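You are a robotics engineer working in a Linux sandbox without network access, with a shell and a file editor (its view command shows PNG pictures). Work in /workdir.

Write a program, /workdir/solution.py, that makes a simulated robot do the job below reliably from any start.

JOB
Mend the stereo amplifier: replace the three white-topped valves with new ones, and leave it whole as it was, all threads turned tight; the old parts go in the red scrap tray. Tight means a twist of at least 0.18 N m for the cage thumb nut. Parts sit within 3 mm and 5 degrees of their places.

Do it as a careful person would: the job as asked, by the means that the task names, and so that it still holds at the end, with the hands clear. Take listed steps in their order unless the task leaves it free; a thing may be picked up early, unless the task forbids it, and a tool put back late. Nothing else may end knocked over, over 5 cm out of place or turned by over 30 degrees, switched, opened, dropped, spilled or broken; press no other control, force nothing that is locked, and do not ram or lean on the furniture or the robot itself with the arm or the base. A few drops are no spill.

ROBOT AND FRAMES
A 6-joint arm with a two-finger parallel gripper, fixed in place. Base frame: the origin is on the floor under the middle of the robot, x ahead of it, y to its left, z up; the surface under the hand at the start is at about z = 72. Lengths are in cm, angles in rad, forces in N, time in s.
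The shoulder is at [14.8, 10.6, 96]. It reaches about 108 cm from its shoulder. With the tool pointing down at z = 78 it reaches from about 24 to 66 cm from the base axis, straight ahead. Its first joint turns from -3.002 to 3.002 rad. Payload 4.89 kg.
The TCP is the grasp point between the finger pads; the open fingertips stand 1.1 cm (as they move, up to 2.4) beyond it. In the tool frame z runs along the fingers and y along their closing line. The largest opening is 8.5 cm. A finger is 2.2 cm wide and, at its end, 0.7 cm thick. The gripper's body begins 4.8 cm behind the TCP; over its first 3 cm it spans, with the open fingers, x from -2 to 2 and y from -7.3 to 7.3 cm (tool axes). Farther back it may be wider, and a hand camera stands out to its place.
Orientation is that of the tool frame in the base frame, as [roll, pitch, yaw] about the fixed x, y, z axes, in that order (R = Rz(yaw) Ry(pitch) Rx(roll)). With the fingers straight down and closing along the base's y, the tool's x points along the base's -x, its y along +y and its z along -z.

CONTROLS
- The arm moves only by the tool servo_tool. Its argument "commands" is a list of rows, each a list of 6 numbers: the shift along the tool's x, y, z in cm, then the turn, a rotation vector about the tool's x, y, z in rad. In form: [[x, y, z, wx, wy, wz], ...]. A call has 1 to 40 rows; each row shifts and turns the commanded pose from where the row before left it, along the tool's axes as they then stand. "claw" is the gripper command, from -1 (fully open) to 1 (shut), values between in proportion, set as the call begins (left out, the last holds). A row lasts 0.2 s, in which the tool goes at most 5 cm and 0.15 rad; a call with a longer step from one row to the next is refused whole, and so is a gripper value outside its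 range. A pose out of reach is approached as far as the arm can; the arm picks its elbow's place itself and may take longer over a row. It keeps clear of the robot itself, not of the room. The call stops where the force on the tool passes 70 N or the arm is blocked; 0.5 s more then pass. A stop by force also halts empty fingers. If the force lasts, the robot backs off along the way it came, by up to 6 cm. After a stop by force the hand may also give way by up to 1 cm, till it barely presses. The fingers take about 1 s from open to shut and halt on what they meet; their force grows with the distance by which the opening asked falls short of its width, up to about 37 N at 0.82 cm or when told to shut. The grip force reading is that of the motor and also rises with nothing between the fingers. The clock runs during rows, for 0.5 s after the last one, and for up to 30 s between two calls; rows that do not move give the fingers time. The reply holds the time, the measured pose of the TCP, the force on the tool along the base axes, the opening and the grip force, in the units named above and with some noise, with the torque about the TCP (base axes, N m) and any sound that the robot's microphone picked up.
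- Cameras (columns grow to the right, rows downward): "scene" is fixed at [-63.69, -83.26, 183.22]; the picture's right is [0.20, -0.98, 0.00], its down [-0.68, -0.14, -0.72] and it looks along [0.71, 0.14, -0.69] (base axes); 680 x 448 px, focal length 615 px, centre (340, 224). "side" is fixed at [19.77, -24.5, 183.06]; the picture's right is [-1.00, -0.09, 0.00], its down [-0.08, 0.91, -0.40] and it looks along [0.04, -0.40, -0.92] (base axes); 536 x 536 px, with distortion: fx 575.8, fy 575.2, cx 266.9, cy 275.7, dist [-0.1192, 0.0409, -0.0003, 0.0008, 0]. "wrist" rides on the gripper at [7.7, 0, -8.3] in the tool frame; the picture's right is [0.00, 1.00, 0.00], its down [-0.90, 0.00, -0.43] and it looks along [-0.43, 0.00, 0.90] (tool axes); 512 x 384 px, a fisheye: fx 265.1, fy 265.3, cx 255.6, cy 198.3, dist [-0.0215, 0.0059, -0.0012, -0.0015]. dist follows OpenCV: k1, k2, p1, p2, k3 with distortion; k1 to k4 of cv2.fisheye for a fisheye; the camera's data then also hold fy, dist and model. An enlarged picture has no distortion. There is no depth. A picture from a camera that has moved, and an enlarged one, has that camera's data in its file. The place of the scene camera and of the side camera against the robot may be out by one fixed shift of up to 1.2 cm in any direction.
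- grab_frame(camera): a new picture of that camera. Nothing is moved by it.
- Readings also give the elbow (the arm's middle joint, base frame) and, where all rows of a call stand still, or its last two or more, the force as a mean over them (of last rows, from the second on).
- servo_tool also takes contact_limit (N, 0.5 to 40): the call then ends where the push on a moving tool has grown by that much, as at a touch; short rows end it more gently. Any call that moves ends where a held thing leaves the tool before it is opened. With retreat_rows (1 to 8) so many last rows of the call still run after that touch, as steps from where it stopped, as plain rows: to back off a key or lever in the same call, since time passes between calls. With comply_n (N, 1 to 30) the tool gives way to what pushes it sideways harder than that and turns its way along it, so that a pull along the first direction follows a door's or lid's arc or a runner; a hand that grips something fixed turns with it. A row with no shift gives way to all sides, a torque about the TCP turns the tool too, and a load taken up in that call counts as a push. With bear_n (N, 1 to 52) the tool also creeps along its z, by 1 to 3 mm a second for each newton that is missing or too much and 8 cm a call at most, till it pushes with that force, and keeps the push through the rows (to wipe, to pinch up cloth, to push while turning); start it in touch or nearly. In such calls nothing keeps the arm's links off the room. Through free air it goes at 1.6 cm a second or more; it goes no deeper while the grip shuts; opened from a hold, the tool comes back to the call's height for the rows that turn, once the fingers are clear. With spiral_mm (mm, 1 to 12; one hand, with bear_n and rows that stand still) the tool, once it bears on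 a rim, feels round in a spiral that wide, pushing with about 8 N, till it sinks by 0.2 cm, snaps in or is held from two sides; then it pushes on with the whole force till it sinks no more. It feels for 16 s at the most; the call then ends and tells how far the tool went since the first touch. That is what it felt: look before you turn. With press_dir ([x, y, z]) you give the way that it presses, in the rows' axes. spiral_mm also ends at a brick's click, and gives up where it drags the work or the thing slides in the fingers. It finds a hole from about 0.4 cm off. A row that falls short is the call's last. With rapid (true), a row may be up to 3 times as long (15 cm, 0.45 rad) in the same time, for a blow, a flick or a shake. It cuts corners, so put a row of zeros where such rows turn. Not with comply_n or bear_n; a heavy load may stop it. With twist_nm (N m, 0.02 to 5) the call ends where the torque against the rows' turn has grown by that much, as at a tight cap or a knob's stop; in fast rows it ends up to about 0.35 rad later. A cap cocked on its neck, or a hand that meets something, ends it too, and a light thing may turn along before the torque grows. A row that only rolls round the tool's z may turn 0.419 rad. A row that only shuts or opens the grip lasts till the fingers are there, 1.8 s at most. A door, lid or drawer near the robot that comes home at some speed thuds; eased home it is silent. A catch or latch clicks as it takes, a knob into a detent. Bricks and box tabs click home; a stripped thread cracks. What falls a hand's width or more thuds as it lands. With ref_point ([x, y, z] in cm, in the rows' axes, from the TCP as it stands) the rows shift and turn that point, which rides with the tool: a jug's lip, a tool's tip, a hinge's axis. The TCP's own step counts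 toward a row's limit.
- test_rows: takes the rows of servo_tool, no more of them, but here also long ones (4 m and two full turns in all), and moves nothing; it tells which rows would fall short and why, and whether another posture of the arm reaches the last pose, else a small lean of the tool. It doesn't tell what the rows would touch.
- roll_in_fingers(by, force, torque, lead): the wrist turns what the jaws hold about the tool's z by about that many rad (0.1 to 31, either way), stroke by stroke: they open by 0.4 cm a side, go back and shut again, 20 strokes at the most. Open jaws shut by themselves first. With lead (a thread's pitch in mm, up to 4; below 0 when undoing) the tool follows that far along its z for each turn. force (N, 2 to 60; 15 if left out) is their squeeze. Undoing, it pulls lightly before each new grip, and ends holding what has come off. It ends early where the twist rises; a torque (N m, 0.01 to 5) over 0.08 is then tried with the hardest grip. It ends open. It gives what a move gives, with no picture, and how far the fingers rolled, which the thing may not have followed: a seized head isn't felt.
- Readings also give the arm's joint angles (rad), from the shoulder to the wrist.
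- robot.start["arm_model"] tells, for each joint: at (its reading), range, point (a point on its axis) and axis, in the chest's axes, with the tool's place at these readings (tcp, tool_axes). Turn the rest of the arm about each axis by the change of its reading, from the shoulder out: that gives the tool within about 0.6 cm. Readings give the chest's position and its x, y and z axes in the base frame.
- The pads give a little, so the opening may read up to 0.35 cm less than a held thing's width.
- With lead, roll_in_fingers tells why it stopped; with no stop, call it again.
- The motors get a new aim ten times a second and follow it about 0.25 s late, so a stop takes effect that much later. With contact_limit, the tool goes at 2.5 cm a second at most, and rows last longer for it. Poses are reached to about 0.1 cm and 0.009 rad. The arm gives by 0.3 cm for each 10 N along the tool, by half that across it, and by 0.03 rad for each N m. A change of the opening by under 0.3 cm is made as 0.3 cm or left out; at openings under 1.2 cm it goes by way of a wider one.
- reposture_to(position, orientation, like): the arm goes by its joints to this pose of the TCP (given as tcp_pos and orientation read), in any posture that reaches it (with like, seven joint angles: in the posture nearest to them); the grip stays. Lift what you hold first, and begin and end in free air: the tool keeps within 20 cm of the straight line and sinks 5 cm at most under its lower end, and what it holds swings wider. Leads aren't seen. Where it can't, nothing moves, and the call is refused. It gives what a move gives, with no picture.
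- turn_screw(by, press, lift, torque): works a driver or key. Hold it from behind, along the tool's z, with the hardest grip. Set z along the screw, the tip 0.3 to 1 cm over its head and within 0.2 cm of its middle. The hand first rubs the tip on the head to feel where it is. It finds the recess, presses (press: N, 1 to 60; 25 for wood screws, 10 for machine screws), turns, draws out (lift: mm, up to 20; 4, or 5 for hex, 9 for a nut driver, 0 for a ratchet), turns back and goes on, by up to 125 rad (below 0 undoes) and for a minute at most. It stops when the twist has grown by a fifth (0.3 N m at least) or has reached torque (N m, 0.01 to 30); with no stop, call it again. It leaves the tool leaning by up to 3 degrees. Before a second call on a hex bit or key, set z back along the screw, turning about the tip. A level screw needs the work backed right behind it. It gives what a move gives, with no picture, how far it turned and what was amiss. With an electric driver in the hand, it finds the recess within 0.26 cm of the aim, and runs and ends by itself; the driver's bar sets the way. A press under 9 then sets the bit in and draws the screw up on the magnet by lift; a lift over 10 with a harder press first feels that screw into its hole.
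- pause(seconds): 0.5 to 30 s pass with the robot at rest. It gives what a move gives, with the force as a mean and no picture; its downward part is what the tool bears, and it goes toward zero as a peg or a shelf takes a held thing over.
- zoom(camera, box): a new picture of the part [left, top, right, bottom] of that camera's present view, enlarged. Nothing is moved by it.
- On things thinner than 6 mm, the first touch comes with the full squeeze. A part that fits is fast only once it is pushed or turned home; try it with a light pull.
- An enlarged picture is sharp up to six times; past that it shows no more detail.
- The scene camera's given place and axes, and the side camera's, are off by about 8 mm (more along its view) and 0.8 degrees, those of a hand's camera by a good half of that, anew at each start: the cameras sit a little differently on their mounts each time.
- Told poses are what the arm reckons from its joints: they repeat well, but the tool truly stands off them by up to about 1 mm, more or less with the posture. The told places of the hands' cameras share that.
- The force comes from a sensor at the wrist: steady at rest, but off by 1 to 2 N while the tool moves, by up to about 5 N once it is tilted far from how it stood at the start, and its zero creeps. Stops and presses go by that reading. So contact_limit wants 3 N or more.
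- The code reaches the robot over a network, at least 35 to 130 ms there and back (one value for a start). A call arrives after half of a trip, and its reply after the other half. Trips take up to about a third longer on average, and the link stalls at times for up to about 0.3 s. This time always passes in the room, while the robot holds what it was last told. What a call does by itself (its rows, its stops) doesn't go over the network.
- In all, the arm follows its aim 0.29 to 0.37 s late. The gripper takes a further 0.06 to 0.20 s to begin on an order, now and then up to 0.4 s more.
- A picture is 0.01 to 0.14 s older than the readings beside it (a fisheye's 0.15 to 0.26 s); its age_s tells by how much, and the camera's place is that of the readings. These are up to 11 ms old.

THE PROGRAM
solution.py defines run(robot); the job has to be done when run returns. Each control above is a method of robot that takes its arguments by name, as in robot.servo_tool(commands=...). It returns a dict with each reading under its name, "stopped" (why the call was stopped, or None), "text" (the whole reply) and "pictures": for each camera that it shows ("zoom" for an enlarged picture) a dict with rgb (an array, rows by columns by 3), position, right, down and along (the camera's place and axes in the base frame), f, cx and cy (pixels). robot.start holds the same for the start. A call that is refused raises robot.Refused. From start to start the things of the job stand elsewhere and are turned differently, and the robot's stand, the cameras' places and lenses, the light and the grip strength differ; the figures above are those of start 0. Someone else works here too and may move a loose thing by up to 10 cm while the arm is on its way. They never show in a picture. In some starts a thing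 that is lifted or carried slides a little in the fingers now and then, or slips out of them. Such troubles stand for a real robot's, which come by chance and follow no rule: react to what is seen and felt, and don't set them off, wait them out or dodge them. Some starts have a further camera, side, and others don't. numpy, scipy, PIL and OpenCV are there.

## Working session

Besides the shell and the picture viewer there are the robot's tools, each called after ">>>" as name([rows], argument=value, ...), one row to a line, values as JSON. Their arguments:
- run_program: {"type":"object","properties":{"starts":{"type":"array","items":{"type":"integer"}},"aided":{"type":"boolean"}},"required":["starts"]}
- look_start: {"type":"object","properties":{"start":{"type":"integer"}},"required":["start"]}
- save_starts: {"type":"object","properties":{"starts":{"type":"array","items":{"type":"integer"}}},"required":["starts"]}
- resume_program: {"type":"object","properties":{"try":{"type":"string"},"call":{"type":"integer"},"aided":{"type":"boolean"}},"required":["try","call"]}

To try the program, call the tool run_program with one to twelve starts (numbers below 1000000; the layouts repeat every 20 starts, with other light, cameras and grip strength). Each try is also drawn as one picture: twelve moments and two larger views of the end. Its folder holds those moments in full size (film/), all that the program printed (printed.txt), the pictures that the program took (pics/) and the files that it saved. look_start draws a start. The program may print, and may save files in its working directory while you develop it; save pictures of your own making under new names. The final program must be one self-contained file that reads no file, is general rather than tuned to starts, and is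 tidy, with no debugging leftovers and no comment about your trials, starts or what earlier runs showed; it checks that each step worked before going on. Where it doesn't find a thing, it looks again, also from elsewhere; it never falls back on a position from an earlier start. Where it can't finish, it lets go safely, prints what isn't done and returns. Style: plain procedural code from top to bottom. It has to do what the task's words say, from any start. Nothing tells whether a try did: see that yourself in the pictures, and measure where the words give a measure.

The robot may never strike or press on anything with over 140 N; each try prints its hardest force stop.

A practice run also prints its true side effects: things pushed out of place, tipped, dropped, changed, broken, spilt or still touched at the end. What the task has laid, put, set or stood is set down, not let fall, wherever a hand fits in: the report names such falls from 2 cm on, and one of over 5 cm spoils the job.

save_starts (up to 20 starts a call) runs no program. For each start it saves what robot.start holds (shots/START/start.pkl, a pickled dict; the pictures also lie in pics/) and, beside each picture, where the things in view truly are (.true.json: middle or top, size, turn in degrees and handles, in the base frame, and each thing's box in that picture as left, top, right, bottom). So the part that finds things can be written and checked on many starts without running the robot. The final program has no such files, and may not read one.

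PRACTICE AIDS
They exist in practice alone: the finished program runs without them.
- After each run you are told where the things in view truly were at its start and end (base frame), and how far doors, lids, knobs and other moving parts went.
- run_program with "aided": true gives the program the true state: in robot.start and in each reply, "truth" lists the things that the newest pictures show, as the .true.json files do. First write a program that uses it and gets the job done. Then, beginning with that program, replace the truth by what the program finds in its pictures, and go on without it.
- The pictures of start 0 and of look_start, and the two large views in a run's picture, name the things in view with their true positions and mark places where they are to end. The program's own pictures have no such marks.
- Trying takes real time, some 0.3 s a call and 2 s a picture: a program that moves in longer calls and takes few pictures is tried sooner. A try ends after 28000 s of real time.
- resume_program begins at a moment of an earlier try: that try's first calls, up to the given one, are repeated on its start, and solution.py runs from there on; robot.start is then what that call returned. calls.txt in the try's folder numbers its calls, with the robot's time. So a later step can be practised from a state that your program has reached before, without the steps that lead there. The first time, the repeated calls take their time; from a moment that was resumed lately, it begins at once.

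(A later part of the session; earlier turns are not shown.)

```bash
cd /workdir; cat > summ.py <<'E'
import pickle, json, glob
for s in range(20):
    d=pickle.load(open(f'shots/{s}/start.pkl','rb'))
    print('==',s,d['tcp_pos'],d['orientation'],d['joint angles'],d['chest position'], {c:(p['rgb'].shape,round(p['f']),p['position'].round(0).tolist(),p.get('model')) for c,p in d['pictures'].items()})
    seen={}
    for f in glob.glob(f'shots/{s}/pics/*.true.json'):
        for t in json.load(open(f))['things']:
            seen[(t['name'],tuple(t.get('centre',t.get('top'))))]=t
    for k,t in sorted(seen.items()):
        if any(w in k[0] for w in('valve','nut','scrap')): print('   ',k,t.get('size'),t.get('yaw'),t.get('foot_top_z'))
    print('    others',[k[0] for k in seen if not any(w in k[0] for w in('valve','nut','scrap'))])
E
python3 summ.py
```

```text
== 0 [58.46, -26.23, 109.79] [3.14, -0.002, -3.14] [-0.695, 0.192, 0.0, 1.473, 1.663, 1.571, -0.695] [-0.01, -0.02, 96.0] {'scene': ((448, 680, 3), 615, [-64.0, -83.0, 183.0], None), 'wrist': ((384, 512, 3), 265, [51.0, -26.0, 118.0], 'fisheye'), 'side': ((536, 536, 3), 576, [20.0, -24.0, 183.0], 'radial')}
    ('cage thumb nut', (15.0, -68.4, 90.6)) [2.8, 2.8, 1.4] -135.0 [89.9, 91.3]
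    ('cage thumb nut', (30.3, -53.2, 90.6)) [2.8, 2.8, 1.4] -135.0 [89.9, 91.3]
    ('mirror-topped valve', (21.0, -62.4, 84.4)) [3.1, 3.1, 8.5] -135.0 [80.1, 88.6]
    ('mirror-topped valve', (47.4, -52.3, 79.6)) [3.1, 3.1, 8.5] -135.0 [75.3, 83.8]
    ('mirror-topped valve', (51.3, -48.4, 79.6)) [3.1, 3.1, 8.5] -135.0 [75.3, 83.8]
    ('mirror-topped valve', (55.2, -44.5, 79.6)) [3.1, 3.1, 8.5] -135.0 [75.3, 83.8]
    ('scrap', (9.6, -90.2, 75.2)) [16.4, 11.4] -135.0 None
    ('valve cage', (22.6, -60.8, 86.4)) [24.4, 6.8, 12.8] -135.0 [80.0, 92.8]
    ('white-topped valve', (17.8, -65.7, 84.4)) [3.1, 3.1, 8.5] -135.0 [80.1, 88.6]
    ('white-topped valve', (24.3, -59.2, 84.4)) [3.1, 3.1, 8.5] -135.0 [80.1, 88.6]
    ('white-topped valve', (27.5, -55.9, 84.4)) [3.1, 3.1, 8.5] -135.0 [80.1, 88.6]
    others ['blue lead plug', 'teal band t-shirt', 'blue lead plug', 'blue jack lead']
== 1 [49.7, -25.93, 118.71] [-3.142, 0.0, -3.141] [-0.803, 0.002, 0.0, 1.457, 1.457, 1.571, -0.803] [0.01, -0.01, 96.0] {'scene': ((448, 680, 3), 615, [-72.0, -56.0, 168.0], None), 'wrist': ((384, 512, 3), 265, [42.0, -26.0, 127.0], 'fisheye'), 'side': ((536, 536, 3), 556, [2.0, -35.0, 180.0], 'radial')}
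    ('cage thumb nut', (22.1, -54.3, 90.6)) [2.8, 2.8, 1.4] -135.0 [89.9, 91.3]
    ('cage thumb nut', (37.3, -39.0, 90.6)) [2.8, 2.8, 1.4] -135.0 [89.9, 91.3]
    ('mirror-topped valve', (28.1, -48.3, 84.4)) [3.1, 3.1, 8.5] -135.0 [80.1, 88.6]
    ('mirror-topped valve', (54.5, -38.2, 79.6)) [3.1, 3.1, 8.5] -135.0 [75.3, 83.8]
    ('mirror-topped valve', (58.3, -34.3, 79.6)) [3.1, 3.1, 8.5] -135.0 [75.3, 83.8]
    ('mirror-topped valve', (62.2, -30.4, 79.6)) [3.1, 3.1, 8.5] -135.0 [75.3, 83.8]
    ('scrap', (16.6, -76.0, 75.2)) [16.4, 11.4] -135.0 None
    ('valve cage', (29.7, -46.7, 86.4)) [24.4, 6.8, 12.8] -135.0 [80.0, 92.8]
    ('white-topped valve', (24.8, -51.5, 84.4)) [3.1, 3.1, 8.5] -135.0 [80.1, 88.6]
    ('white-topped valve', (31.3, -45.0, 84.4)) [3.1, 3.1, 8.5] -135.0 [80.1, 88.6]
    ('white-topped valve', (34.6, -41.8, 84.4)) [3.1, 3.1, 8.5] -135.0 [80.1, 88.6]
    others []
== 2 [40.5, -21.73, 112.93] [3.141, -0.002, 3.141] [-0.897, -0.253, 0.0, 1.826, 1.571, 1.571, -0.897] [0.0, 0.01, 95.99] {'scene': ((448, 680, 3), 537, [-34.0, -80.0, 160.0], None), 'wrist': ((384, 512, 3), 265, [33.0, -22.0, 121.0], 'fisheye'), 'side': ((536, 536, 3), 485, [18.0, -62.0, 185.0], 'radial')}
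    ('cage thumb nut', (18.5, -72.0, 90.6)) [2.8, 2.8, 1.4] -135.0 [89.9, 91.3]
    ('cage thumb nut', (33.8, -56.7, 90.6)) [2.8, 2.8, 1.4] -135.0 [89.9, 91.3]
    ('mirror-topped valve', (24.5, -66.0, 84.4)) [3.1, 3.1, 8.5] -135.0 [80.1, 88.6]
    ('mirror-topped valve', (50.9, -55.9, 79.6)) [3.1, 3.1, 8.5] -135.0 [75.3, 83.8]
    ('mirror-topped valve', (54.8, -52.0, 79.6)) [3.1, 3.1, 8.5] -135.0 [75.3, 83.8]
    ('mirror-topped valve', (58.7, -48.1, 79.6)) [3.1, 3.1, 8.5] -135.0 [75.3, 83.8]
    ('scrap', (13.1, -93.7, 75.2)) [16.4, 11.4] -135.0 None
    ('valve cage', (26.2, -64.3, 86.4)) [24.4, 6.8, 12.8] -135.0 [80.0, 92.8]
    ('white-topped valve', (21.3, -69.2, 84.4)) [3.1, 3.1, 8.5] -135.0 [80.1, 88.6]
    ('white-topped valve', (27.8, -62.7, 84.4)) [3.1, 3.1, 8.5] -135.0 [80.1, 88.6]
    ('white-topped valve', (31.1, -59.5, 84.4)) [3.1, 3.1, 8.5] -135.0 [80.1, 88.6]
    others []
== 3 [19.76, -57.35, 110.87] [3.141, 0.0, -3.142] [-1.566, 0.197, 0.0, 1.44, 1.637, 1.571, -1.564] [0.02, 0.01, 96.01] {'scene': ((448, 680, 3), 615, [-50.0, -69.0, 139.0], None), 'wrist': ((384, 512, 3), 265, [12.0, -57.0, 119.0], 'fisheye'), 'side': ((536, 536, 3), 643, [59.0, -64.0, 213.0], 'radial')}
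    ('cage thumb nut', (18.5, -64.9, 90.6)) [2.8, 2.8, 1.4] -135.0 [89.9, 91.3]
    ('cage thumb nut', (33.8, -49.6, 90.6)) [2.8, 2.8, 1.4] -135.0 [89.9, 91.3]
    ('mirror-topped valve', (24.5, -58.9, 84.4)) [3.1, 3.1, 8.5] -135.0 [80.1, 88.6]
    ('mirror-topped valve', (50.9, -48.8, 79.6)) [3.1, 3.1, 8.5] -135.0 [75.3, 83.8]
    ('mirror-topped valve', (54.8, -44.9, 79.6)) [3.1, 3.1, 8.5] -135.0 [75.3, 83.8]
    ('mirror-topped valve', (58.7, -41.0, 79.6)) [3.1, 3.1, 8.5] -135.0 [75.3, 83.8]
    ('scrap', (13.1, -86.6, 75.2)) [16.4, 11.4] -135.0 None
    ('valve cage', (26.2, -57.3, 86.4)) [24.4, 6.8, 12.8] -135.0 [80.0, 92.8]
    ('white-topped valve', (21.3, -62.2, 84.4)) [3.1, 3.1, 8.5] -135.0 [80.1, 88.6]
    ('white-topped valve', (27.8, -55.6, 84.4)) [3.1, 3.1, 8.5] -135.0 [80.1, 88.6]
    ('white-topped valve', (31.0, -52.4, 84.4)) [3.1, 3.1, 8.5] -135.0 [80.1, 88.6]
    others ['stereo amplifier', 'beige repair board']
== 4 [52.77, -16.13, 118.76] [-3.141, 0.0, 3.142] [-0.607, -0.031, 0.0, 1.487, 1.456, 1.571, -0.607] [0.01, 0.0, 96.01] {'scene': ((448, 680, 3), 615, [-53.0, -64.0, 188.0], None), 'wrist': ((384, 512, 3), 265, [45.0, -16.0, 127.0], 'fisheye'), 'side': ((536, 536, 3), 540, [5.0, -42.0, 183.0], 'radial')}
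    ('cage thumb nut', (25.6, -64.9, 90.6)) [2.8, 2.8, 1.4] -135.0 [89.9, 91.3]
    ('cage thumb nut', (40.9, -49.6, 90.6)) [2.8, 2.8, 1.4] -135.0 [89.9, 91.3]
    ('mirror-topped valve', (31.6, -58.9, 84.4)) [3.1, 3.1, 8.5] -135.0 [80.1, 88.6]
    ('mirror-topped valve', (58.0, -48.8, 79.6)) [3.1, 3.1, 8.5] -135.0 [75.3, 83.8]
    ('mirror-topped valve', (61.9, -44.9, 79.6)) [3.1, 3.1, 8.5] -135.0 [75.3, 83.8]
    ('mirror-topped valve', (65.8, -41.0, 79.6)) [3.1, 3.1, 8.5] -135.0 [75.3, 83.8]
    ('scrap', (20.2, -86.6, 75.2)) [16.4, 11.4] -135.0 None
    ('valve cage', (33.2, -57.3, 86.4)) [24.4, 6.8, 12.8] -135.0 [80.0, 92.8]
    ('white-topped valve', (28.4, -62.1, 84.4)) [3.1, 3.1, 8.5] -135.0 [80.1, 88.6]
    ('white-topped valve', (34.9, -55.6, 84.4)) [3.1, 3.1, 8.5] -135.0 [80.1, 88.6]
    ('white-topped valve', (38.1, -52.4, 84.4)) [3.1, 3.1, 8.5] -135.0 [80.1, 88.6]
    others []
== 5 [38.07, -48.6, 113.44] [-3.141, 0.0, 3.141] [-1.22, 0.176, 0.0, 1.4, 1.576, 1.571, -1.22] [0.01, -0.01, 96.0] {'scene': ((448, 680, 3), 615, [-79.0, -82.0, 163.0], None), 'wrist': ((384, 512, 3), 265, [30.0, -49.0, 122.0], 'fisheye'), 'side': ((536, 536, 3), 566, [-7.0, -67.0, 178.0], 'radial')}
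    ('cage thumb nut', (15.0, -68.4, 90.6)) [2.8, 2.8, 1.4] -135.0 [89.9, 91.3]
    ('cage thumb nut', (30.3, -53.2, 90.6)) [2.8, 2.8, 1.4] -135.0 [89.9, 91.3]
    ('mirror-topped valve', (21.0, -62.4, 84.4)) [3.1, 3.1, 8.5] -135.0 [80.1, 88.6]
    ('mirror-topped valve', (47.4, -52.3, 79.6)) [3.1, 3.1, 8.5] -135.0 [75.3, 83.8]
    ('mirror-topped valve', (51.3, -48.4, 79.6)) [3.1, 3.1, 8.5] -135.0 [75.3, 83.8]
    ('mirror-topped valve', (55.2, -44.5, 79.6)) [3.1, 3.1, 8.5] -135.0 [75.3, 83.8]
    ('scrap', (9.6, -90.2, 75.2)) [16.4, 11.4] -135.0 None
    ('valve cage', (22.6, -60.8, 86.4)) [24.4, 6.8, 12.8] -135.0 [80.0, 92.8]
    ('white-topped valve', (17.8, -65.7, 84.4)) [3.1, 3.1, 8.5] -135.0 [80.1, 88.6]
    ('white-topped valve', (24.3, -59.2, 84.4)) [3.1, 3.1, 8.5] -135.0 [80.1, 88.6]
    ('white-topped valve', (27.5, -55.9, 84.4)) [3.1, 3.1, 8.5] -135.0 [80.1, 88.6]
    others ['stereo amplifier', 'beige repair board']
== 6 [7.29, -55.58, 113.21] [-3.142, 0.0, -3.141] [-1.791, 0.112, 0.0, 1.48, 1.592, 1.571, -1.791] [-0.01, -0.0, 95.99] {'scene': ((448, 680, 3), 615, [-51.0, -46.0, 144.0], None), 'wrist': ((384, 512, 3), 265, [-0.0, -56.0, 122.0], 'fisheye'), 'side': ((536, 536, 3), 587, [21.0, -24.0, 180.0], 'radial')}
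    ('cage thumb nut', (15.0, -54.3, 90.6)) [2.8, 2.8, 1.4] -135.0 [89.9, 91.3]
    ('cage thumb nut', (30.3, -39.0, 90.6)) [2.8, 2.8, 1.4] -135.0 [89.9, 91.3]
    ('mirror-topped valve', (21.0, -48.3, 84.4)) [3.1, 3.1, 8.5] -135.0 [80.1, 88.6]
    ('mirror-topped valve', (47.4, -38.2, 79.6)) [3.1, 3.1, 8.5] -135.0 [75.3, 83.8]
    ('mirror-topped valve', (51.3, -34.3, 79.6)) [3.1, 3.1, 8.5] -135.0 [75.3, 83.8]
    ('mirror-topped valve', (55.2, -30.4, 79.6)) [3.1, 3.1, 8.5] -135.0 [75.3, 83.8]
    ('red scrap tray', (9.6, -76.0, 76.5)) [17.0, 12.0, 3.5] -135.0 [74.8, 78.3]
    ('scrap', (9.6, -76.0, 75.2)) [16.4, 11.4] -135.0 None
    ('valve cage', (22.6, -46.7, 86.4)) [24.4, 6.8, 12.8] -135.0 [80.0, 92.8]
    ('white-topped valve', (17.8, -51.5, 84.4)) [3.1, 3.1, 8.5] -135.0 [80.1, 88.6]
    ('white-topped valve', (24.3, -45.0, 84.4)) [3.1, 3.1, 8.5] -135.0 [80.1, 88.6]
    ('white-topped valve', (27.5, -41.8, 84.4)) [3.1, 3.1, 8.5] -135.0 [80.1, 88.6]
    others ['stereo amplifier', 'beige repair board']
== 7 [35.9, -26.63, 113.14] [-3.136, -0.002, -3.133] [-1.066, -0.276, 0.0, 1.834, 1.564, 1.574, -1.075] [-0.02, -0.02, 96.01] {'scene': ((448, 680, 3), 552, [-24.0, -77.0, 159.0], None), 'wrist': ((384, 512, 3), 265, [28.0, -27.0, 122.0], 'fisheye'), 'side': ((536, 536, 3), 516, [29.0, -34.0, 179.0], 'radial')}
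    ('cage thumb nut', (25.6, -64.9, 90.6)) [2.8, 2.8, 1.4] -135.0 [89.9, 91.3]
    ('cage thumb nut', (40.9, -49.6, 90.6)) [2.8, 2.8, 1.4] -135.0 [89.9, 91.3]
    ('mirror-topped valve', (31.6, -58.9, 84.4)) [3.1, 3.1, 8.5] -135.0 [80.1, 88.6]
    ('mirror-topped valve', (58.0, -48.8, 79.6)) [3.1, 3.1, 8.5] -135.0 [75.3, 83.8]
    ('mirror-topped valve', (61.9, -44.9, 79.6)) [3.1, 3.1, 8.5] -135.0 [75.3, 83.8]
    ('mirror-topped valve', (65.8, -41.0, 79.6)) [3.1, 3.1, 8.5] -135.0 [75.3, 83.8]
    ('scrap', (20.2, -86.6, 75.2)) [16.4, 11.4] -135.0 None
    ('valve cage', (33.2, -57.3, 86.4)) [24.4, 6.8, 12.8] -135.0 [80.0, 92.8]
    ('white-topped valve', (28.4, -62.1, 84.4)) [3.1, 3.1, 8.5] -135.0 [80.1, 88.6]
    ('white-topped valve', (34.9, -55.6, 84.4)) [3.1, 3.1, 8.5] -135.0 [80.1, 88.6]
    ('white-topped valve', (38.1, -52.4, 84.4)) [3.1, 3.1, 8.5] -135.0 [80.1, 88.6]
    others []
== 8 [18.28, -39.53, 118.37] [-3.14, 0.002, 3.142] [-1.6, -0.232, 0.0, 1.67, 1.44, 1.569, -1.6] [-0.01, 0.0, 96.01] {'scene': ((448, 680, 3), 615, [-43.0, -74.0, 140.0], None), 'wrist': ((384, 512, 3), 265, [10.0, -40.0, 127.0], 'fisheye'), 'side': ((536, 536, 3), 560, [17.0, -44.0, 183.0], 'radial')}
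    ('cage thumb nut', (29.1, -68.4, 90.6)) [2.8, 2.8, 1.4] -135.0 [89.9, 91.3]
    ('cage thumb nut', (44.4, -53.2, 90.6)) [2.8, 2.8, 1.4] -135.0 [89.9, 91.3]
    ('mirror-topped valve', (35.2, -62.4, 84.4)) [3.1, 3.1, 8.5] -135.0 [80.1, 88.6]
    ('mirror-topped valve', (61.5, -52.3, 79.6)) [3.1, 3.1, 8.5] -135.0 [75.3, 83.8]
    ('mirror-topped valve', (65.4, -48.4, 79.6)) [3.1, 3.1, 8.5] -135.0 [75.3, 83.8]
    ('mirror-topped valve', (69.3, -44.5, 79.6)) [3.1, 3.1, 8.5] -135.0 [75.3, 83.8]
    ('scrap', (23.7, -90.2, 75.2)) [16.4, 11.4] -135.0 None
    ('valve cage', (36.8, -60.8, 86.4)) [24.4, 6.8, 12.8] -135.0 [80.0, 92.8]
    ('white-topped valve', (31.9, -65.7, 84.4)) [3.1, 3.1, 8.5] -135.0 [80.1, 88.6]
    ('white-topped valve', (38.4, -59.2, 84.4)) [3.1, 3.1, 8.5] -135.0 [80.1, 88.6]
    ('white-topped valve', (41.7, -55.9, 84.4)) [3.1, 3.1, 8.5] -135.0 [80.1, 88.6]
    others []
== 9 [19.98, -43.04, 118.99] [3.142, 0.0, 3.142] [-1.557, -0.134, 0.0, 1.574, 1.442, 1.571, -1.557] [-0.0, -0.01, 95.99] {'scene': ((448, 680, 3), 615, [-21.0, -69.0, 167.0], None), 'wrist': ((384, 512, 3), 265, [12.0, -43.0, 127.0], 'fisheye'), 'side': ((536, 536, 3), 643, [57.0, -74.0, 219.0], 'radial')}
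    ('cage thumb nut', (29.1, -68.4, 90.6)) [2.8, 2.8, 1.4] -135.0 [89.9, 91.3]
    ('cage thumb nut', (44.4, -53.2, 90.6)) [2.8, 2.8, 1.4] -135.0 [89.9, 91.3]
    ('mirror-topped valve', (35.2, -62.4, 84.4)) [3.1, 3.1, 8.5] -135.0 [80.1, 88.6]
    ('mirror-topped valve', (61.5, -52.3, 79.6)) [3.1, 3.1, 8.5] -135.0 [75.3, 83.8]
    ('mirror-topped valve', (65.4, -48.4, 79.6)) [3.1, 3.1, 8.5] -135.0 [75.3, 83.8]
    ('mirror-topped valve', (69.3, -44.5, 79.6)) [3.1, 3.1, 8.5] -135.0 [75.3, 83.8]
    ('scrap', (23.7, -90.2, 75.2)) [16.4, 11.4] -135.0 None
    ('valve cage', (36.8, -60.8, 86.4)) [24.4, 6.8, 12.8] -135.0 [80.0, 92.8]
    ('white-topped valve', (31.9, -65.7, 84.4)) [3.1, 3.1, 8.5] -135.0 [80.1, 88.6]
    ('white-topped valve', (38.4, -59.2, 84.4)) [3.1, 3.1, 8.5] -135.0 [80.1, 88.6]
    ('white-topped valve', (41.7, -55.9, 84.4)) [3.1, 3.1, 8.5] -135.0 [80.1, 88.6]
    others []
== 10 [16.82, -50.78, 110.3] [-3.14, 0.0, -3.141] [-1.621, 0.028, 0.0, 1.646, 1.674, 1.571, -1.623] [0.01, -0.01, 96.0] {'scene': ((448, 680, 3), 615, [34.0, 16.0, 138.0], None), 'wrist': ((384, 512, 3), 265, [9.0, -51.0, 119.0], 'fisheye'), 'side': ((536, 536, 3), 609, [-7.0, -60.0, 176.0], 'radial')}
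    ('cage thumb nut', (22.1, -68.4, 90.6)) [2.8, 2.8, 1.4] -135.0 [89.9, 91.3]
    ('cage thumb nut', (37.3, -53.2, 90.6)) [2.8, 2.8, 1.4] -135.0 [89.9, 91.3]
    ('mirror-topped valve', (28.1, -62.4, 84.4)) [3.1, 3.1, 8.5] -135.0 [80.1, 88.6]
    ('mirror-topped valve', (54.5, -52.3, 79.6)) [3.1, 3.1, 8.5] -135.0 [75.3, 83.8]
    ('mirror-topped valve', (58.3, -48.4, 79.6)) [3.1, 3.1, 8.5] -135.0 [75.3, 83.8]
    ('mirror-topped valve', (62.2, -44.5, 79.6)) [3.1, 3.1, 8.5] -135.0 [75.3, 83.8]
    ('scrap', (16.6, -90.2, 75.2)) [16.4, 11.4] -135.0 None
    ('valve cage', (29.7, -60.8, 86.4)) [24.4, 6.8, 12.8] -135.0 [80.0, 92.8]
    ('white-topped valve', (24.8, -65.7, 84.4)) [3.1, 3.1, 8.5] -135.0 [80.1, 88.6]
    ('white-topped valve', (31.3, -59.2, 84.4)) [3.1, 3.1, 8.5] -135.0 [80.1, 88.6]
    ('white-topped valve', (34.6, -55.9, 84.4)) [3.1, 3.1, 8.5] -135.0 [80.1, 88.6]
    others ['stereo amplifier', 'beige repair board']
== 11 [21.5, -51.76, 118.36] [3.142, 0.0, 3.142] [-1.531, 0.079, 0.0, 1.384, 1.464, 1.571, -1.531] [-0.01, -0.02, 96.0] {'scene': ((448, 680, 3), 612, [45.0, 21.0, 146.0], None), 'wrist': ((384, 512, 3), 265, [14.0, -52.0, 127.0], 'fisheye'), 'side': ((536, 536, 3), 514, [49.0, -73.0, 180.0], 'radial')}
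    ('cage thumb nut', (18.5, -57.8, 90.6)) [2.8, 2.8, 1.4] -135.0 [89.9, 91.3]
    ('cage thumb nut', (33.8, -42.6, 90.6)) [2.8, 2.8, 1.4] -135.0 [89.9, 91.3]
    ('mirror-topped valve', (24.5, -51.8, 84.4)) [3.1, 3.1, 8.5] -135.0 [80.1, 88.6]
    ('mirror-topped valve', (50.9, -41.7, 79.6)) [3.1, 3.1, 8.5] -135.0 [75.3, 83.8]
    ('mirror-topped valve', (54.8, -37.8, 79.6)) [3.1, 3.1, 8.5] -135.0 [75.3, 83.8]
    ('mirror-topped valve', (58.7, -33.9, 79.6)) [3.1, 3.1, 8.5] -135.0 [75.3, 83.8]
    ('scrap', (13.1, -79.5, 75.2)) [16.4, 11.4] -135.0 None
    ('valve cage', (26.2, -50.2, 86.4)) [24.4, 6.8, 12.8] -135.0 [80.0, 92.8]
    ('white-topped valve', (21.3, -55.1, 84.4)) [3.1, 3.1, 8.5] -135.0 [80.1, 88.6]
    ('white-topped valve', (27.8, -48.6, 84.4)) [3.1, 3.1, 8.5] -135.0 [80.1, 88.6]
    ('white-topped valve', (31.1, -45.3, 84.4)) [3.1, 3.1, 8.5] -135.0 [80.1, 88.6]
    others ['stereo amplifier']
== 12 [39.15, -26.48, 110.98] [-3.141, 0.0, -3.14] [-0.995, -0.209, 0.0, 1.841, 1.632, 1.571, -0.997] [-0.01, -0.01, 96.02] {'scene': ((448, 680, 3), 615, [-56.0, -70.0, 142.0], None), 'wrist': ((384, 512, 3), 265, [31.0, -27.0, 119.0], 'fisheye'), 'side': ((536, 536, 3), 437, [-1.0, -45.0, 181.0], 'radial')}
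    ('cage thumb nut', (11.5, -64.9, 90.6)) [2.8, 2.8, 1.4] -135.0 [89.9, 91.3]
    ('cage thumb nut', (26.7, -49.6, 90.6)) [2.8, 2.8, 1.4] -135.0 [89.9, 91.3]
    ('mirror-topped valve', (17.5, -58.9, 84.4)) [3.1, 3.1, 8.5] -135.0 [80.1, 88.6]
    ('mirror-topped valve', (43.9, -48.8, 79.6)) [3.1, 3.1, 8.5] -135.0 [75.3, 83.8]
    ('mirror-topped valve', (47.7, -44.9, 79.6)) [3.1, 3.1, 8.5] -135.0 [75.3, 83.8]
    ('mirror-topped valve', (51.6, -41.0, 79.6)) [3.1, 3.1, 8.5] -135.0 [75.3, 83.8]
    ('scrap', (6.0, -86.6, 75.2)) [16.4, 11.4] -135.0 None
    ('valve cage', (19.1, -57.3, 86.4)) [24.4, 6.8, 12.8] -135.0 [80.0, 92.8]
    ('white-topped valve', (14.2, -62.2, 84.4)) [3.1, 3.1, 8.5] -135.0 [80.1, 88.6]
    ('white-topped valve', (20.7, -55.6, 84.4)) [3.1, 3.1, 8.5] -135.0 [80.1, 88.6]
    ('white-topped valve', (24.0, -52.4, 84.4)) [3.1, 3.1, 8.5] -135.0 [80.1, 88.6]
    others []
== 13 [10.49, -46.96, 111.03] [-3.141, 0.0, -3.139] [-1.763, -0.091, 0.0, 1.74, 1.649, 1.571, -1.765] [-0.0, -0.0, 96.0] {'scene': ((448, 680, 3), 615, [-56.0, -49.0, 140.0], None), 'wrist': ((384, 512, 3), 265, [3.0, -47.0, 119.0], 'fisheye'), 'side': ((536, 536, 3), 533, [22.0, -33.0, 179.0], 'radial')}
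    ('cage thumb nut', (11.5, -64.9, 90.6)) [2.8, 2.8, 1.4] -135.0 [89.9, 91.3]
    ('cage thumb nut', (26.7, -49.6, 90.6)) [2.8, 2.8, 1.4] -135.0 [89.9, 91.3]
    ('mirror-topped valve', (17.5, -58.9, 84.4)) [3.1, 3.1, 8.5] -135.0 [80.1, 88.6]
    ('mirror-topped valve', (43.9, -48.8, 79.6)) [3.1, 3.1, 8.5] -135.0 [75.3, 83.8]
    ('mirror-topped valve', (47.7, -44.9, 79.6)) [3.1, 3.1, 8.5] -135.0 [75.3, 83.8]
    ('mirror-topped valve', (51.6, -41.0, 79.6)) [3.1, 3.1, 8.5] -135.0 [75.3, 83.8]
    ('scrap', (6.0, -86.6, 75.2)) [16.4, 11.4] -135.0 None
    ('valve cage', (19.1, -57.3, 86.4)) [24.4, 6.8, 12.8] -135.0 [80.0, 92.8]
    ('white-topped valve', (14.2, -62.2, 84.4)) [3.1, 3.1, 8.5] -135.0 [80.1, 88.6]
    ('white-topped valve', (20.7, -55.6, 84.4)) [3.1, 3.1, 8.5] -135.0 [80.1, 88.6]
    ('white-topped valve', (24.0, -52.4, 84.4)) [3.1, 3.1, 8.5] -135.0 [80.1, 88.6]
    others ['stereo amplifier', 'beige repair board']
== 14 [-1.31, -49.32, 113.65] [-3.141, 0.0, -3.14] [-1.99, -0.028, 0.0, 1.614, 1.587, 1.571, -1.991] [0.01, -0.01, 96.0] {'scene': ((448, 680, 3), 615, [43.0, 27.0, 182.0], None), 'wrist': ((384, 512, 3), 265, [-9.0, -49.0, 122.0], 'fisheye'), 'side': ((536, 536, 3), 543, [14.0, -47.0, 182.0], 'radial')}
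    ('cage thumb nut', (22.1, -68.4, 90.6)) [2.8, 2.8, 1.4] -135.0 [89.9, 91.3]
    ('cage thumb nut', (37.3, -53.2, 90.6)) [2.8, 2.8, 1.4] -135.0 [89.9, 91.3]
    ('mirror-topped valve', (28.1, -62.4, 84.4)) [3.1, 3.1, 8.5] -135.0 [80.1, 88.6]
    ('mirror-topped valve', (54.5, -52.3, 79.6)) [3.1, 3.1, 8.5] -135.0 [75.3, 83.8]
    ('mirror-topped valve', (58.3, -48.4, 79.6)) [3.1, 3.1, 8.5] -135.0 [75.3, 83.8]
    ('mirror-topped valve', (62.2, -44.5, 79.6)) [3.1, 3.1, 8.5] -135.0 [75.3, 83.8]
    ('scrap', (16.6, -90.2, 75.2)) [16.4, 11.4] -135.0 None
    ('valve cage', (29.7, -60.8, 86.4)) [24.4, 6.8, 12.8] -135.0 [80.0, 92.8]
    ('white-topped valve', (24.8, -65.7, 84.4)) [3.1, 3.1, 8.5] -135.0 [80.1, 88.6]
    ('white-topped valve', (31.3, -59.2, 84.4)) [3.1, 3.1, 8.5] -135.0 [80.1, 88.6]
    ('white-topped valve', (34.6, -55.9, 84.4)) [3.1, 3.1, 8.5] -135.0 [80.1, 88.6]
    others []
== 15 [35.34, 43.44, 113.28] [3.142, 0.0, 3.141] [0.719, 0.035, 0.0, 1.56, 1.595, 1.571, 0.717] [-0.02, -0.01, 96.01] {'scene': ((448, 680, 3), 615, [69.0, -43.0, 148.0], None), 'wrist': ((384, 512, 3), 265, [28.0, 43.0, 122.0], 'fisheye'), 'side': ((536, 536, 3), 643, [51.0, -15.0, 210.0], 'radial')}
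    ('cage thumb nut', (53.2, 37.3, 90.6)) [2.8, 2.8, 1.4] -45.0 [89.9, 91.3]
    ('cage thumb nut', (68.4, 22.1, 90.6)) [2.8, 2.8, 1.4] -45.0 [89.9, 91.3]
    ('mirror-topped valve', (44.5, 62.2, 79.6)) [3.1, 3.1, 8.5] -45.0 [75.3, 83.8]
    ('mirror-topped valve', (48.4, 58.3, 79.6)) [3.1, 3.1, 8.5] -45.0 [75.3, 83.8]
    ('mirror-topped valve', (52.3, 54.4, 79.6)) [3.1, 3.1, 8.5] -45.0 [75.3, 83.8]
    ('mirror-topped valve', (62.4, 28.1, 84.4)) [3.1, 3.1, 8.5] -45.0 [80.1, 88.6]
    ('scrap', (90.2, 16.6, 75.2)) [16.4, 11.4] -45.0 None
    ('valve cage', (60.8, 29.7, 86.4)) [24.4, 6.8, 12.8] -45.0 [80.0, 92.8]
    ('white-topped valve', (55.9, 34.6, 84.4)) [3.1, 3.1, 8.5] -45.0 [80.1, 88.6]
    ('white-topped valve', (59.2, 31.3, 84.4)) [3.1, 3.1, 8.5] -45.0 [80.1, 88.6]
    ('white-topped valve', (65.7, 24.8, 84.4)) [3.1, 3.1, 8.5] -45.0 [80.1, 88.6]
    others []
== 16 [48.44, -29.42, 111.11] [3.141, 0.002, -3.141] [-0.869, 0.019, 0.0, 1.634, 1.653, 1.571, -0.869] [-0.0, -0.02, 96.01] {'scene': ((448, 680, 3), 498, [-23.0, -78.0, 168.0], None), 'wrist': ((384, 512, 3), 265, [41.0, -29.0, 119.0], 'fisheye'), 'side': ((536, 536, 3), 517, [20.0, -32.0, 179.0], 'radial')}
    ('cage thumb nut', (18.5, -72.0, 90.6)) [2.8, 2.8, 1.4] -135.0 [89.9, 91.3]
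    ('cage thumb nut', (33.8, -56.7, 90.6)) [2.8, 2.8, 1.4] -135.0 [89.9, 91.3]
    ('mirror-topped valve', (24.5, -66.0, 84.4)) [3.1, 3.1, 8.5] -135.0 [80.1, 88.6]
    ('mirror-topped valve', (50.9, -55.9, 79.6)) [3.1, 3.1, 8.5] -135.0 [75.3, 83.8]
    ('mirror-topped valve', (54.8, -52.0, 79.6)) [3.1, 3.1, 8.5] -135.0 [75.3, 83.8]
    ('mirror-topped valve', (58.7, -48.1, 79.6)) [3.1, 3.1, 8.5] -135.0 [75.3, 83.8]
    ('scrap', (13.1, -93.7, 75.2)) [16.4, 11.4] -135.0 None
    ('valve cage', (26.2, -64.3, 86.4)) [24.4, 6.8, 12.8] -135.0 [80.0, 92.8]
    ('white-topped valve', (21.3, -69.2, 84.4)) [3.1, 3.1, 8.5] -135.0 [80.1, 88.6]
    ('white-topped valve', (27.8, -62.7, 84.4)) [3.1, 3.1, 8.5] -135.0 [80.1, 88.6]
    ('white-topped valve', (31.1, -59.5, 84.4)) [3.1, 3.1, 8.5] -135.0 [80.1, 88.6]
    others []
== 17 [26.14, -47.57, 113.24] [-3.142, 0.0, 3.14] [-1.433, 0.017, 0.0, 1.581, 1.597, 1.571, -1.431] [0.0, 0.0, 96.02] {'scene': ((448, 680, 3), 615, [-92.0, -61.0, 154.0], None), 'wrist': ((384, 512, 3), 265, [18.0, -48.0, 122.0], 'fisheye'), 'side': ((536, 536, 3), 516, [27.0, -70.0, 181.0], 'radial')}
    ('cage thumb nut', (7.9, -61.4, 90.6)) [2.8, 2.8, 1.4] -135.0 [89.9, 91.3]
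    ('cage thumb nut', (23.2, -46.1, 90.6)) [2.8, 2.8, 1.4] -135.0 [89.9, 91.3]
    ('mirror-topped valve', (13.9, -55.4, 84.4)) [3.1, 3.1, 8.5] -135.0 [80.1, 88.6]
    ('mirror-topped valve', (40.3, -45.3, 79.6)) [3.1, 3.1, 8.5] -135.0 [75.3, 83.8]
    ('mirror-topped valve', (44.2, -41.4, 79.6)) [3.1, 3.1, 8.5] -135.0 [75.3, 83.8]
    ('mirror-topped valve', (48.1, -37.5, 79.6)) [3.1, 3.1, 8.5] -135.0 [75.3, 83.8]
    ('scrap', (2.5, -83.1, 75.2)) [16.4, 11.4] -135.0 None
    ('valve cage', (15.6, -53.7, 86.4)) [24.4, 6.8, 12.8] -135.0 [80.0, 92.8]
    ('white-topped valve', (10.7, -58.6, 84.4)) [3.1, 3.1, 8.5] -135.0 [80.1, 88.6]
    ('white-topped valve', (17.2, -52.1, 84.4)) [3.1, 3.1, 8.5] -135.0 [80.1, 88.6]
    ('white-topped valve', (20.4, -48.9, 84.4)) [3.1, 3.1, 8.5] -135.0 [80.1, 88.6]
    others ['stereo amplifier', 'beige repair board']
== 18 [-5.29, -55.79, 128.49] [-3.14, 0.0, 3.142] [-2.009, 0.218, 0.0, 0.955, 1.173, 1.571, -2.009] [-0.02, -0.01, 96.0] {'scene': ((448, 680, 3), 388, [87.0, -21.0, 166.0], None), 'wrist': ((384, 512, 3), 265, [-13.0, -56.0, 137.0], 'fisheye'), 'side': ((536, 536, 3), 643, [39.0, 41.0, 134.0], 'radial')}
    ('cage thumb nut', (18.5, -50.8, 90.6)) [2.8, 2.8, 1.4] -135.0 [89.9, 91.3]
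    ('cage thumb nut', (33.8, -35.5, 90.6)) [2.8, 2.8, 1.4] -135.0 [89.9, 91.3]
    ('mirror-topped valve', (24.5, -44.8, 84.4)) [3.1, 3.1, 8.5] -135.0 [80.1, 88.6]
    ('mirror-topped valve', (50.9, -34.6, 79.6)) [3.1, 3.1, 8.5] -135.0 [75.3, 83.8]
    ('mirror-topped valve', (54.8, -30.7, 79.6)) [3.1, 3.1, 8.5] -135.0 [75.3, 83.8]
    ('mirror-topped valve', (58.7, -26.9, 79.6)) [3.1, 3.1, 8.5] -135.0 [75.3, 83.8]
    ('scrap', (13.1, -72.5, 75.2)) [16.4, 11.4] -135.0 None
    ('valve cage', (26.2, -43.1, 86.4)) [24.4, 6.8, 12.8] -135.0 [80.0, 92.8]
    ('white-topped valve', (21.3, -48.0, 84.4)) [3.1, 3.1, 8.5] -135.0 [80.1, 88.6]
    ('white-topped valve', (27.8, -41.5, 84.4)) [3.1, 3.1, 8.5] -135.0 [80.1, 88.6]
    ('white-topped valve', (31.0, -38.2, 84.4)) [3.1, 3.1, 8.5] -135.0 [80.1, 88.6]
    others []
== 19 [49.07, -27.09, 119.19] [3.142, 0.0, -3.142] [-0.827, 0.005, 0.0, 1.442, 1.447, 1.571, -0.829] [0.02, -0.0, 96.0] {'scene': ((448, 680, 3), 615, [-56.0, -96.0, 185.0], None), 'wrist': ((384, 512, 3), 265, [41.0, -27.0, 128.0], 'fisheye'), 'side': ((536, 536, 3), 506, [7.0, -41.0, 183.0], 'radial')}
    ('cage thumb nut', (18.5, -72.0, 90.6)) [2.8, 2.8, 1.4] -135.0 [89.9, 91.3]
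    ('cage thumb nut', (33.8, -56.7, 90.6)) [2.8, 2.8, 1.4] -135.0 [89.9, 91.3]
    ('mirror-topped valve', (24.5, -66.0, 84.4)) [3.1, 3.1, 8.5] -135.0 [80.1, 88.6]
    ('mirror-topped valve', (50.9, -55.9, 79.6)) [3.1, 3.1, 8.5] -135.0 [75.3, 83.8]
    ('mirror-topped valve', (54.8, -52.0, 79.6)) [3.1, 3.1, 8.5] -135.0 [75.3, 83.8]
    ('mirror-topped valve', (58.7, -48.1, 79.6)) [3.1, 3.1, 8.5] -135.0 [75.3, 83.8]
    ('scrap', (13.1, -93.7, 75.2)) [16.4, 11.4] -135.0 None
    ('valve cage', (26.2, -64.3, 86.4)) [24.4, 6.8, 12.8] -135.0 [80.0, 92.8]
    ('white-topped valve', (21.3, -69.2, 84.4)) [3.1, 3.1, 8.5] -135.0 [80.1, 88.6]
    ('white-topped valve', (27.8, -62.7, 84.4)) [3.1, 3.1, 8.5] -135.0 [80.1, 88.6]
    ('white-topped valve', (31.1, -59.5, 84.4)) [3.1, 3.1, 8.5] -135.0 [80.1, 88.6]
    others []
```

```bash
cd /workdir; mkdir -p v; python3 -c "
from PIL import Image
for cam in ('scene','side'):
  for g in range(0,20,6):
    W=Image.new('RGB',(2040,1100))
    for i,s in enumerate(range(g,min(g+6,20))):
        im=Image.open(f'shots/{s}/pics/000_{cam}.png'); im.thumbnail((680,550)); W.paste(im,((i%3)*680,(i//3)*550))
    W.save(f'v/{cam}{g}.png')
im=Image.open('shots/0/pics/000_side.png').crop((0,60,360,420)).resize((1440,1440),Image.LANCZOS); im.save('v/a.png')
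"
```

```text
(no output)
```

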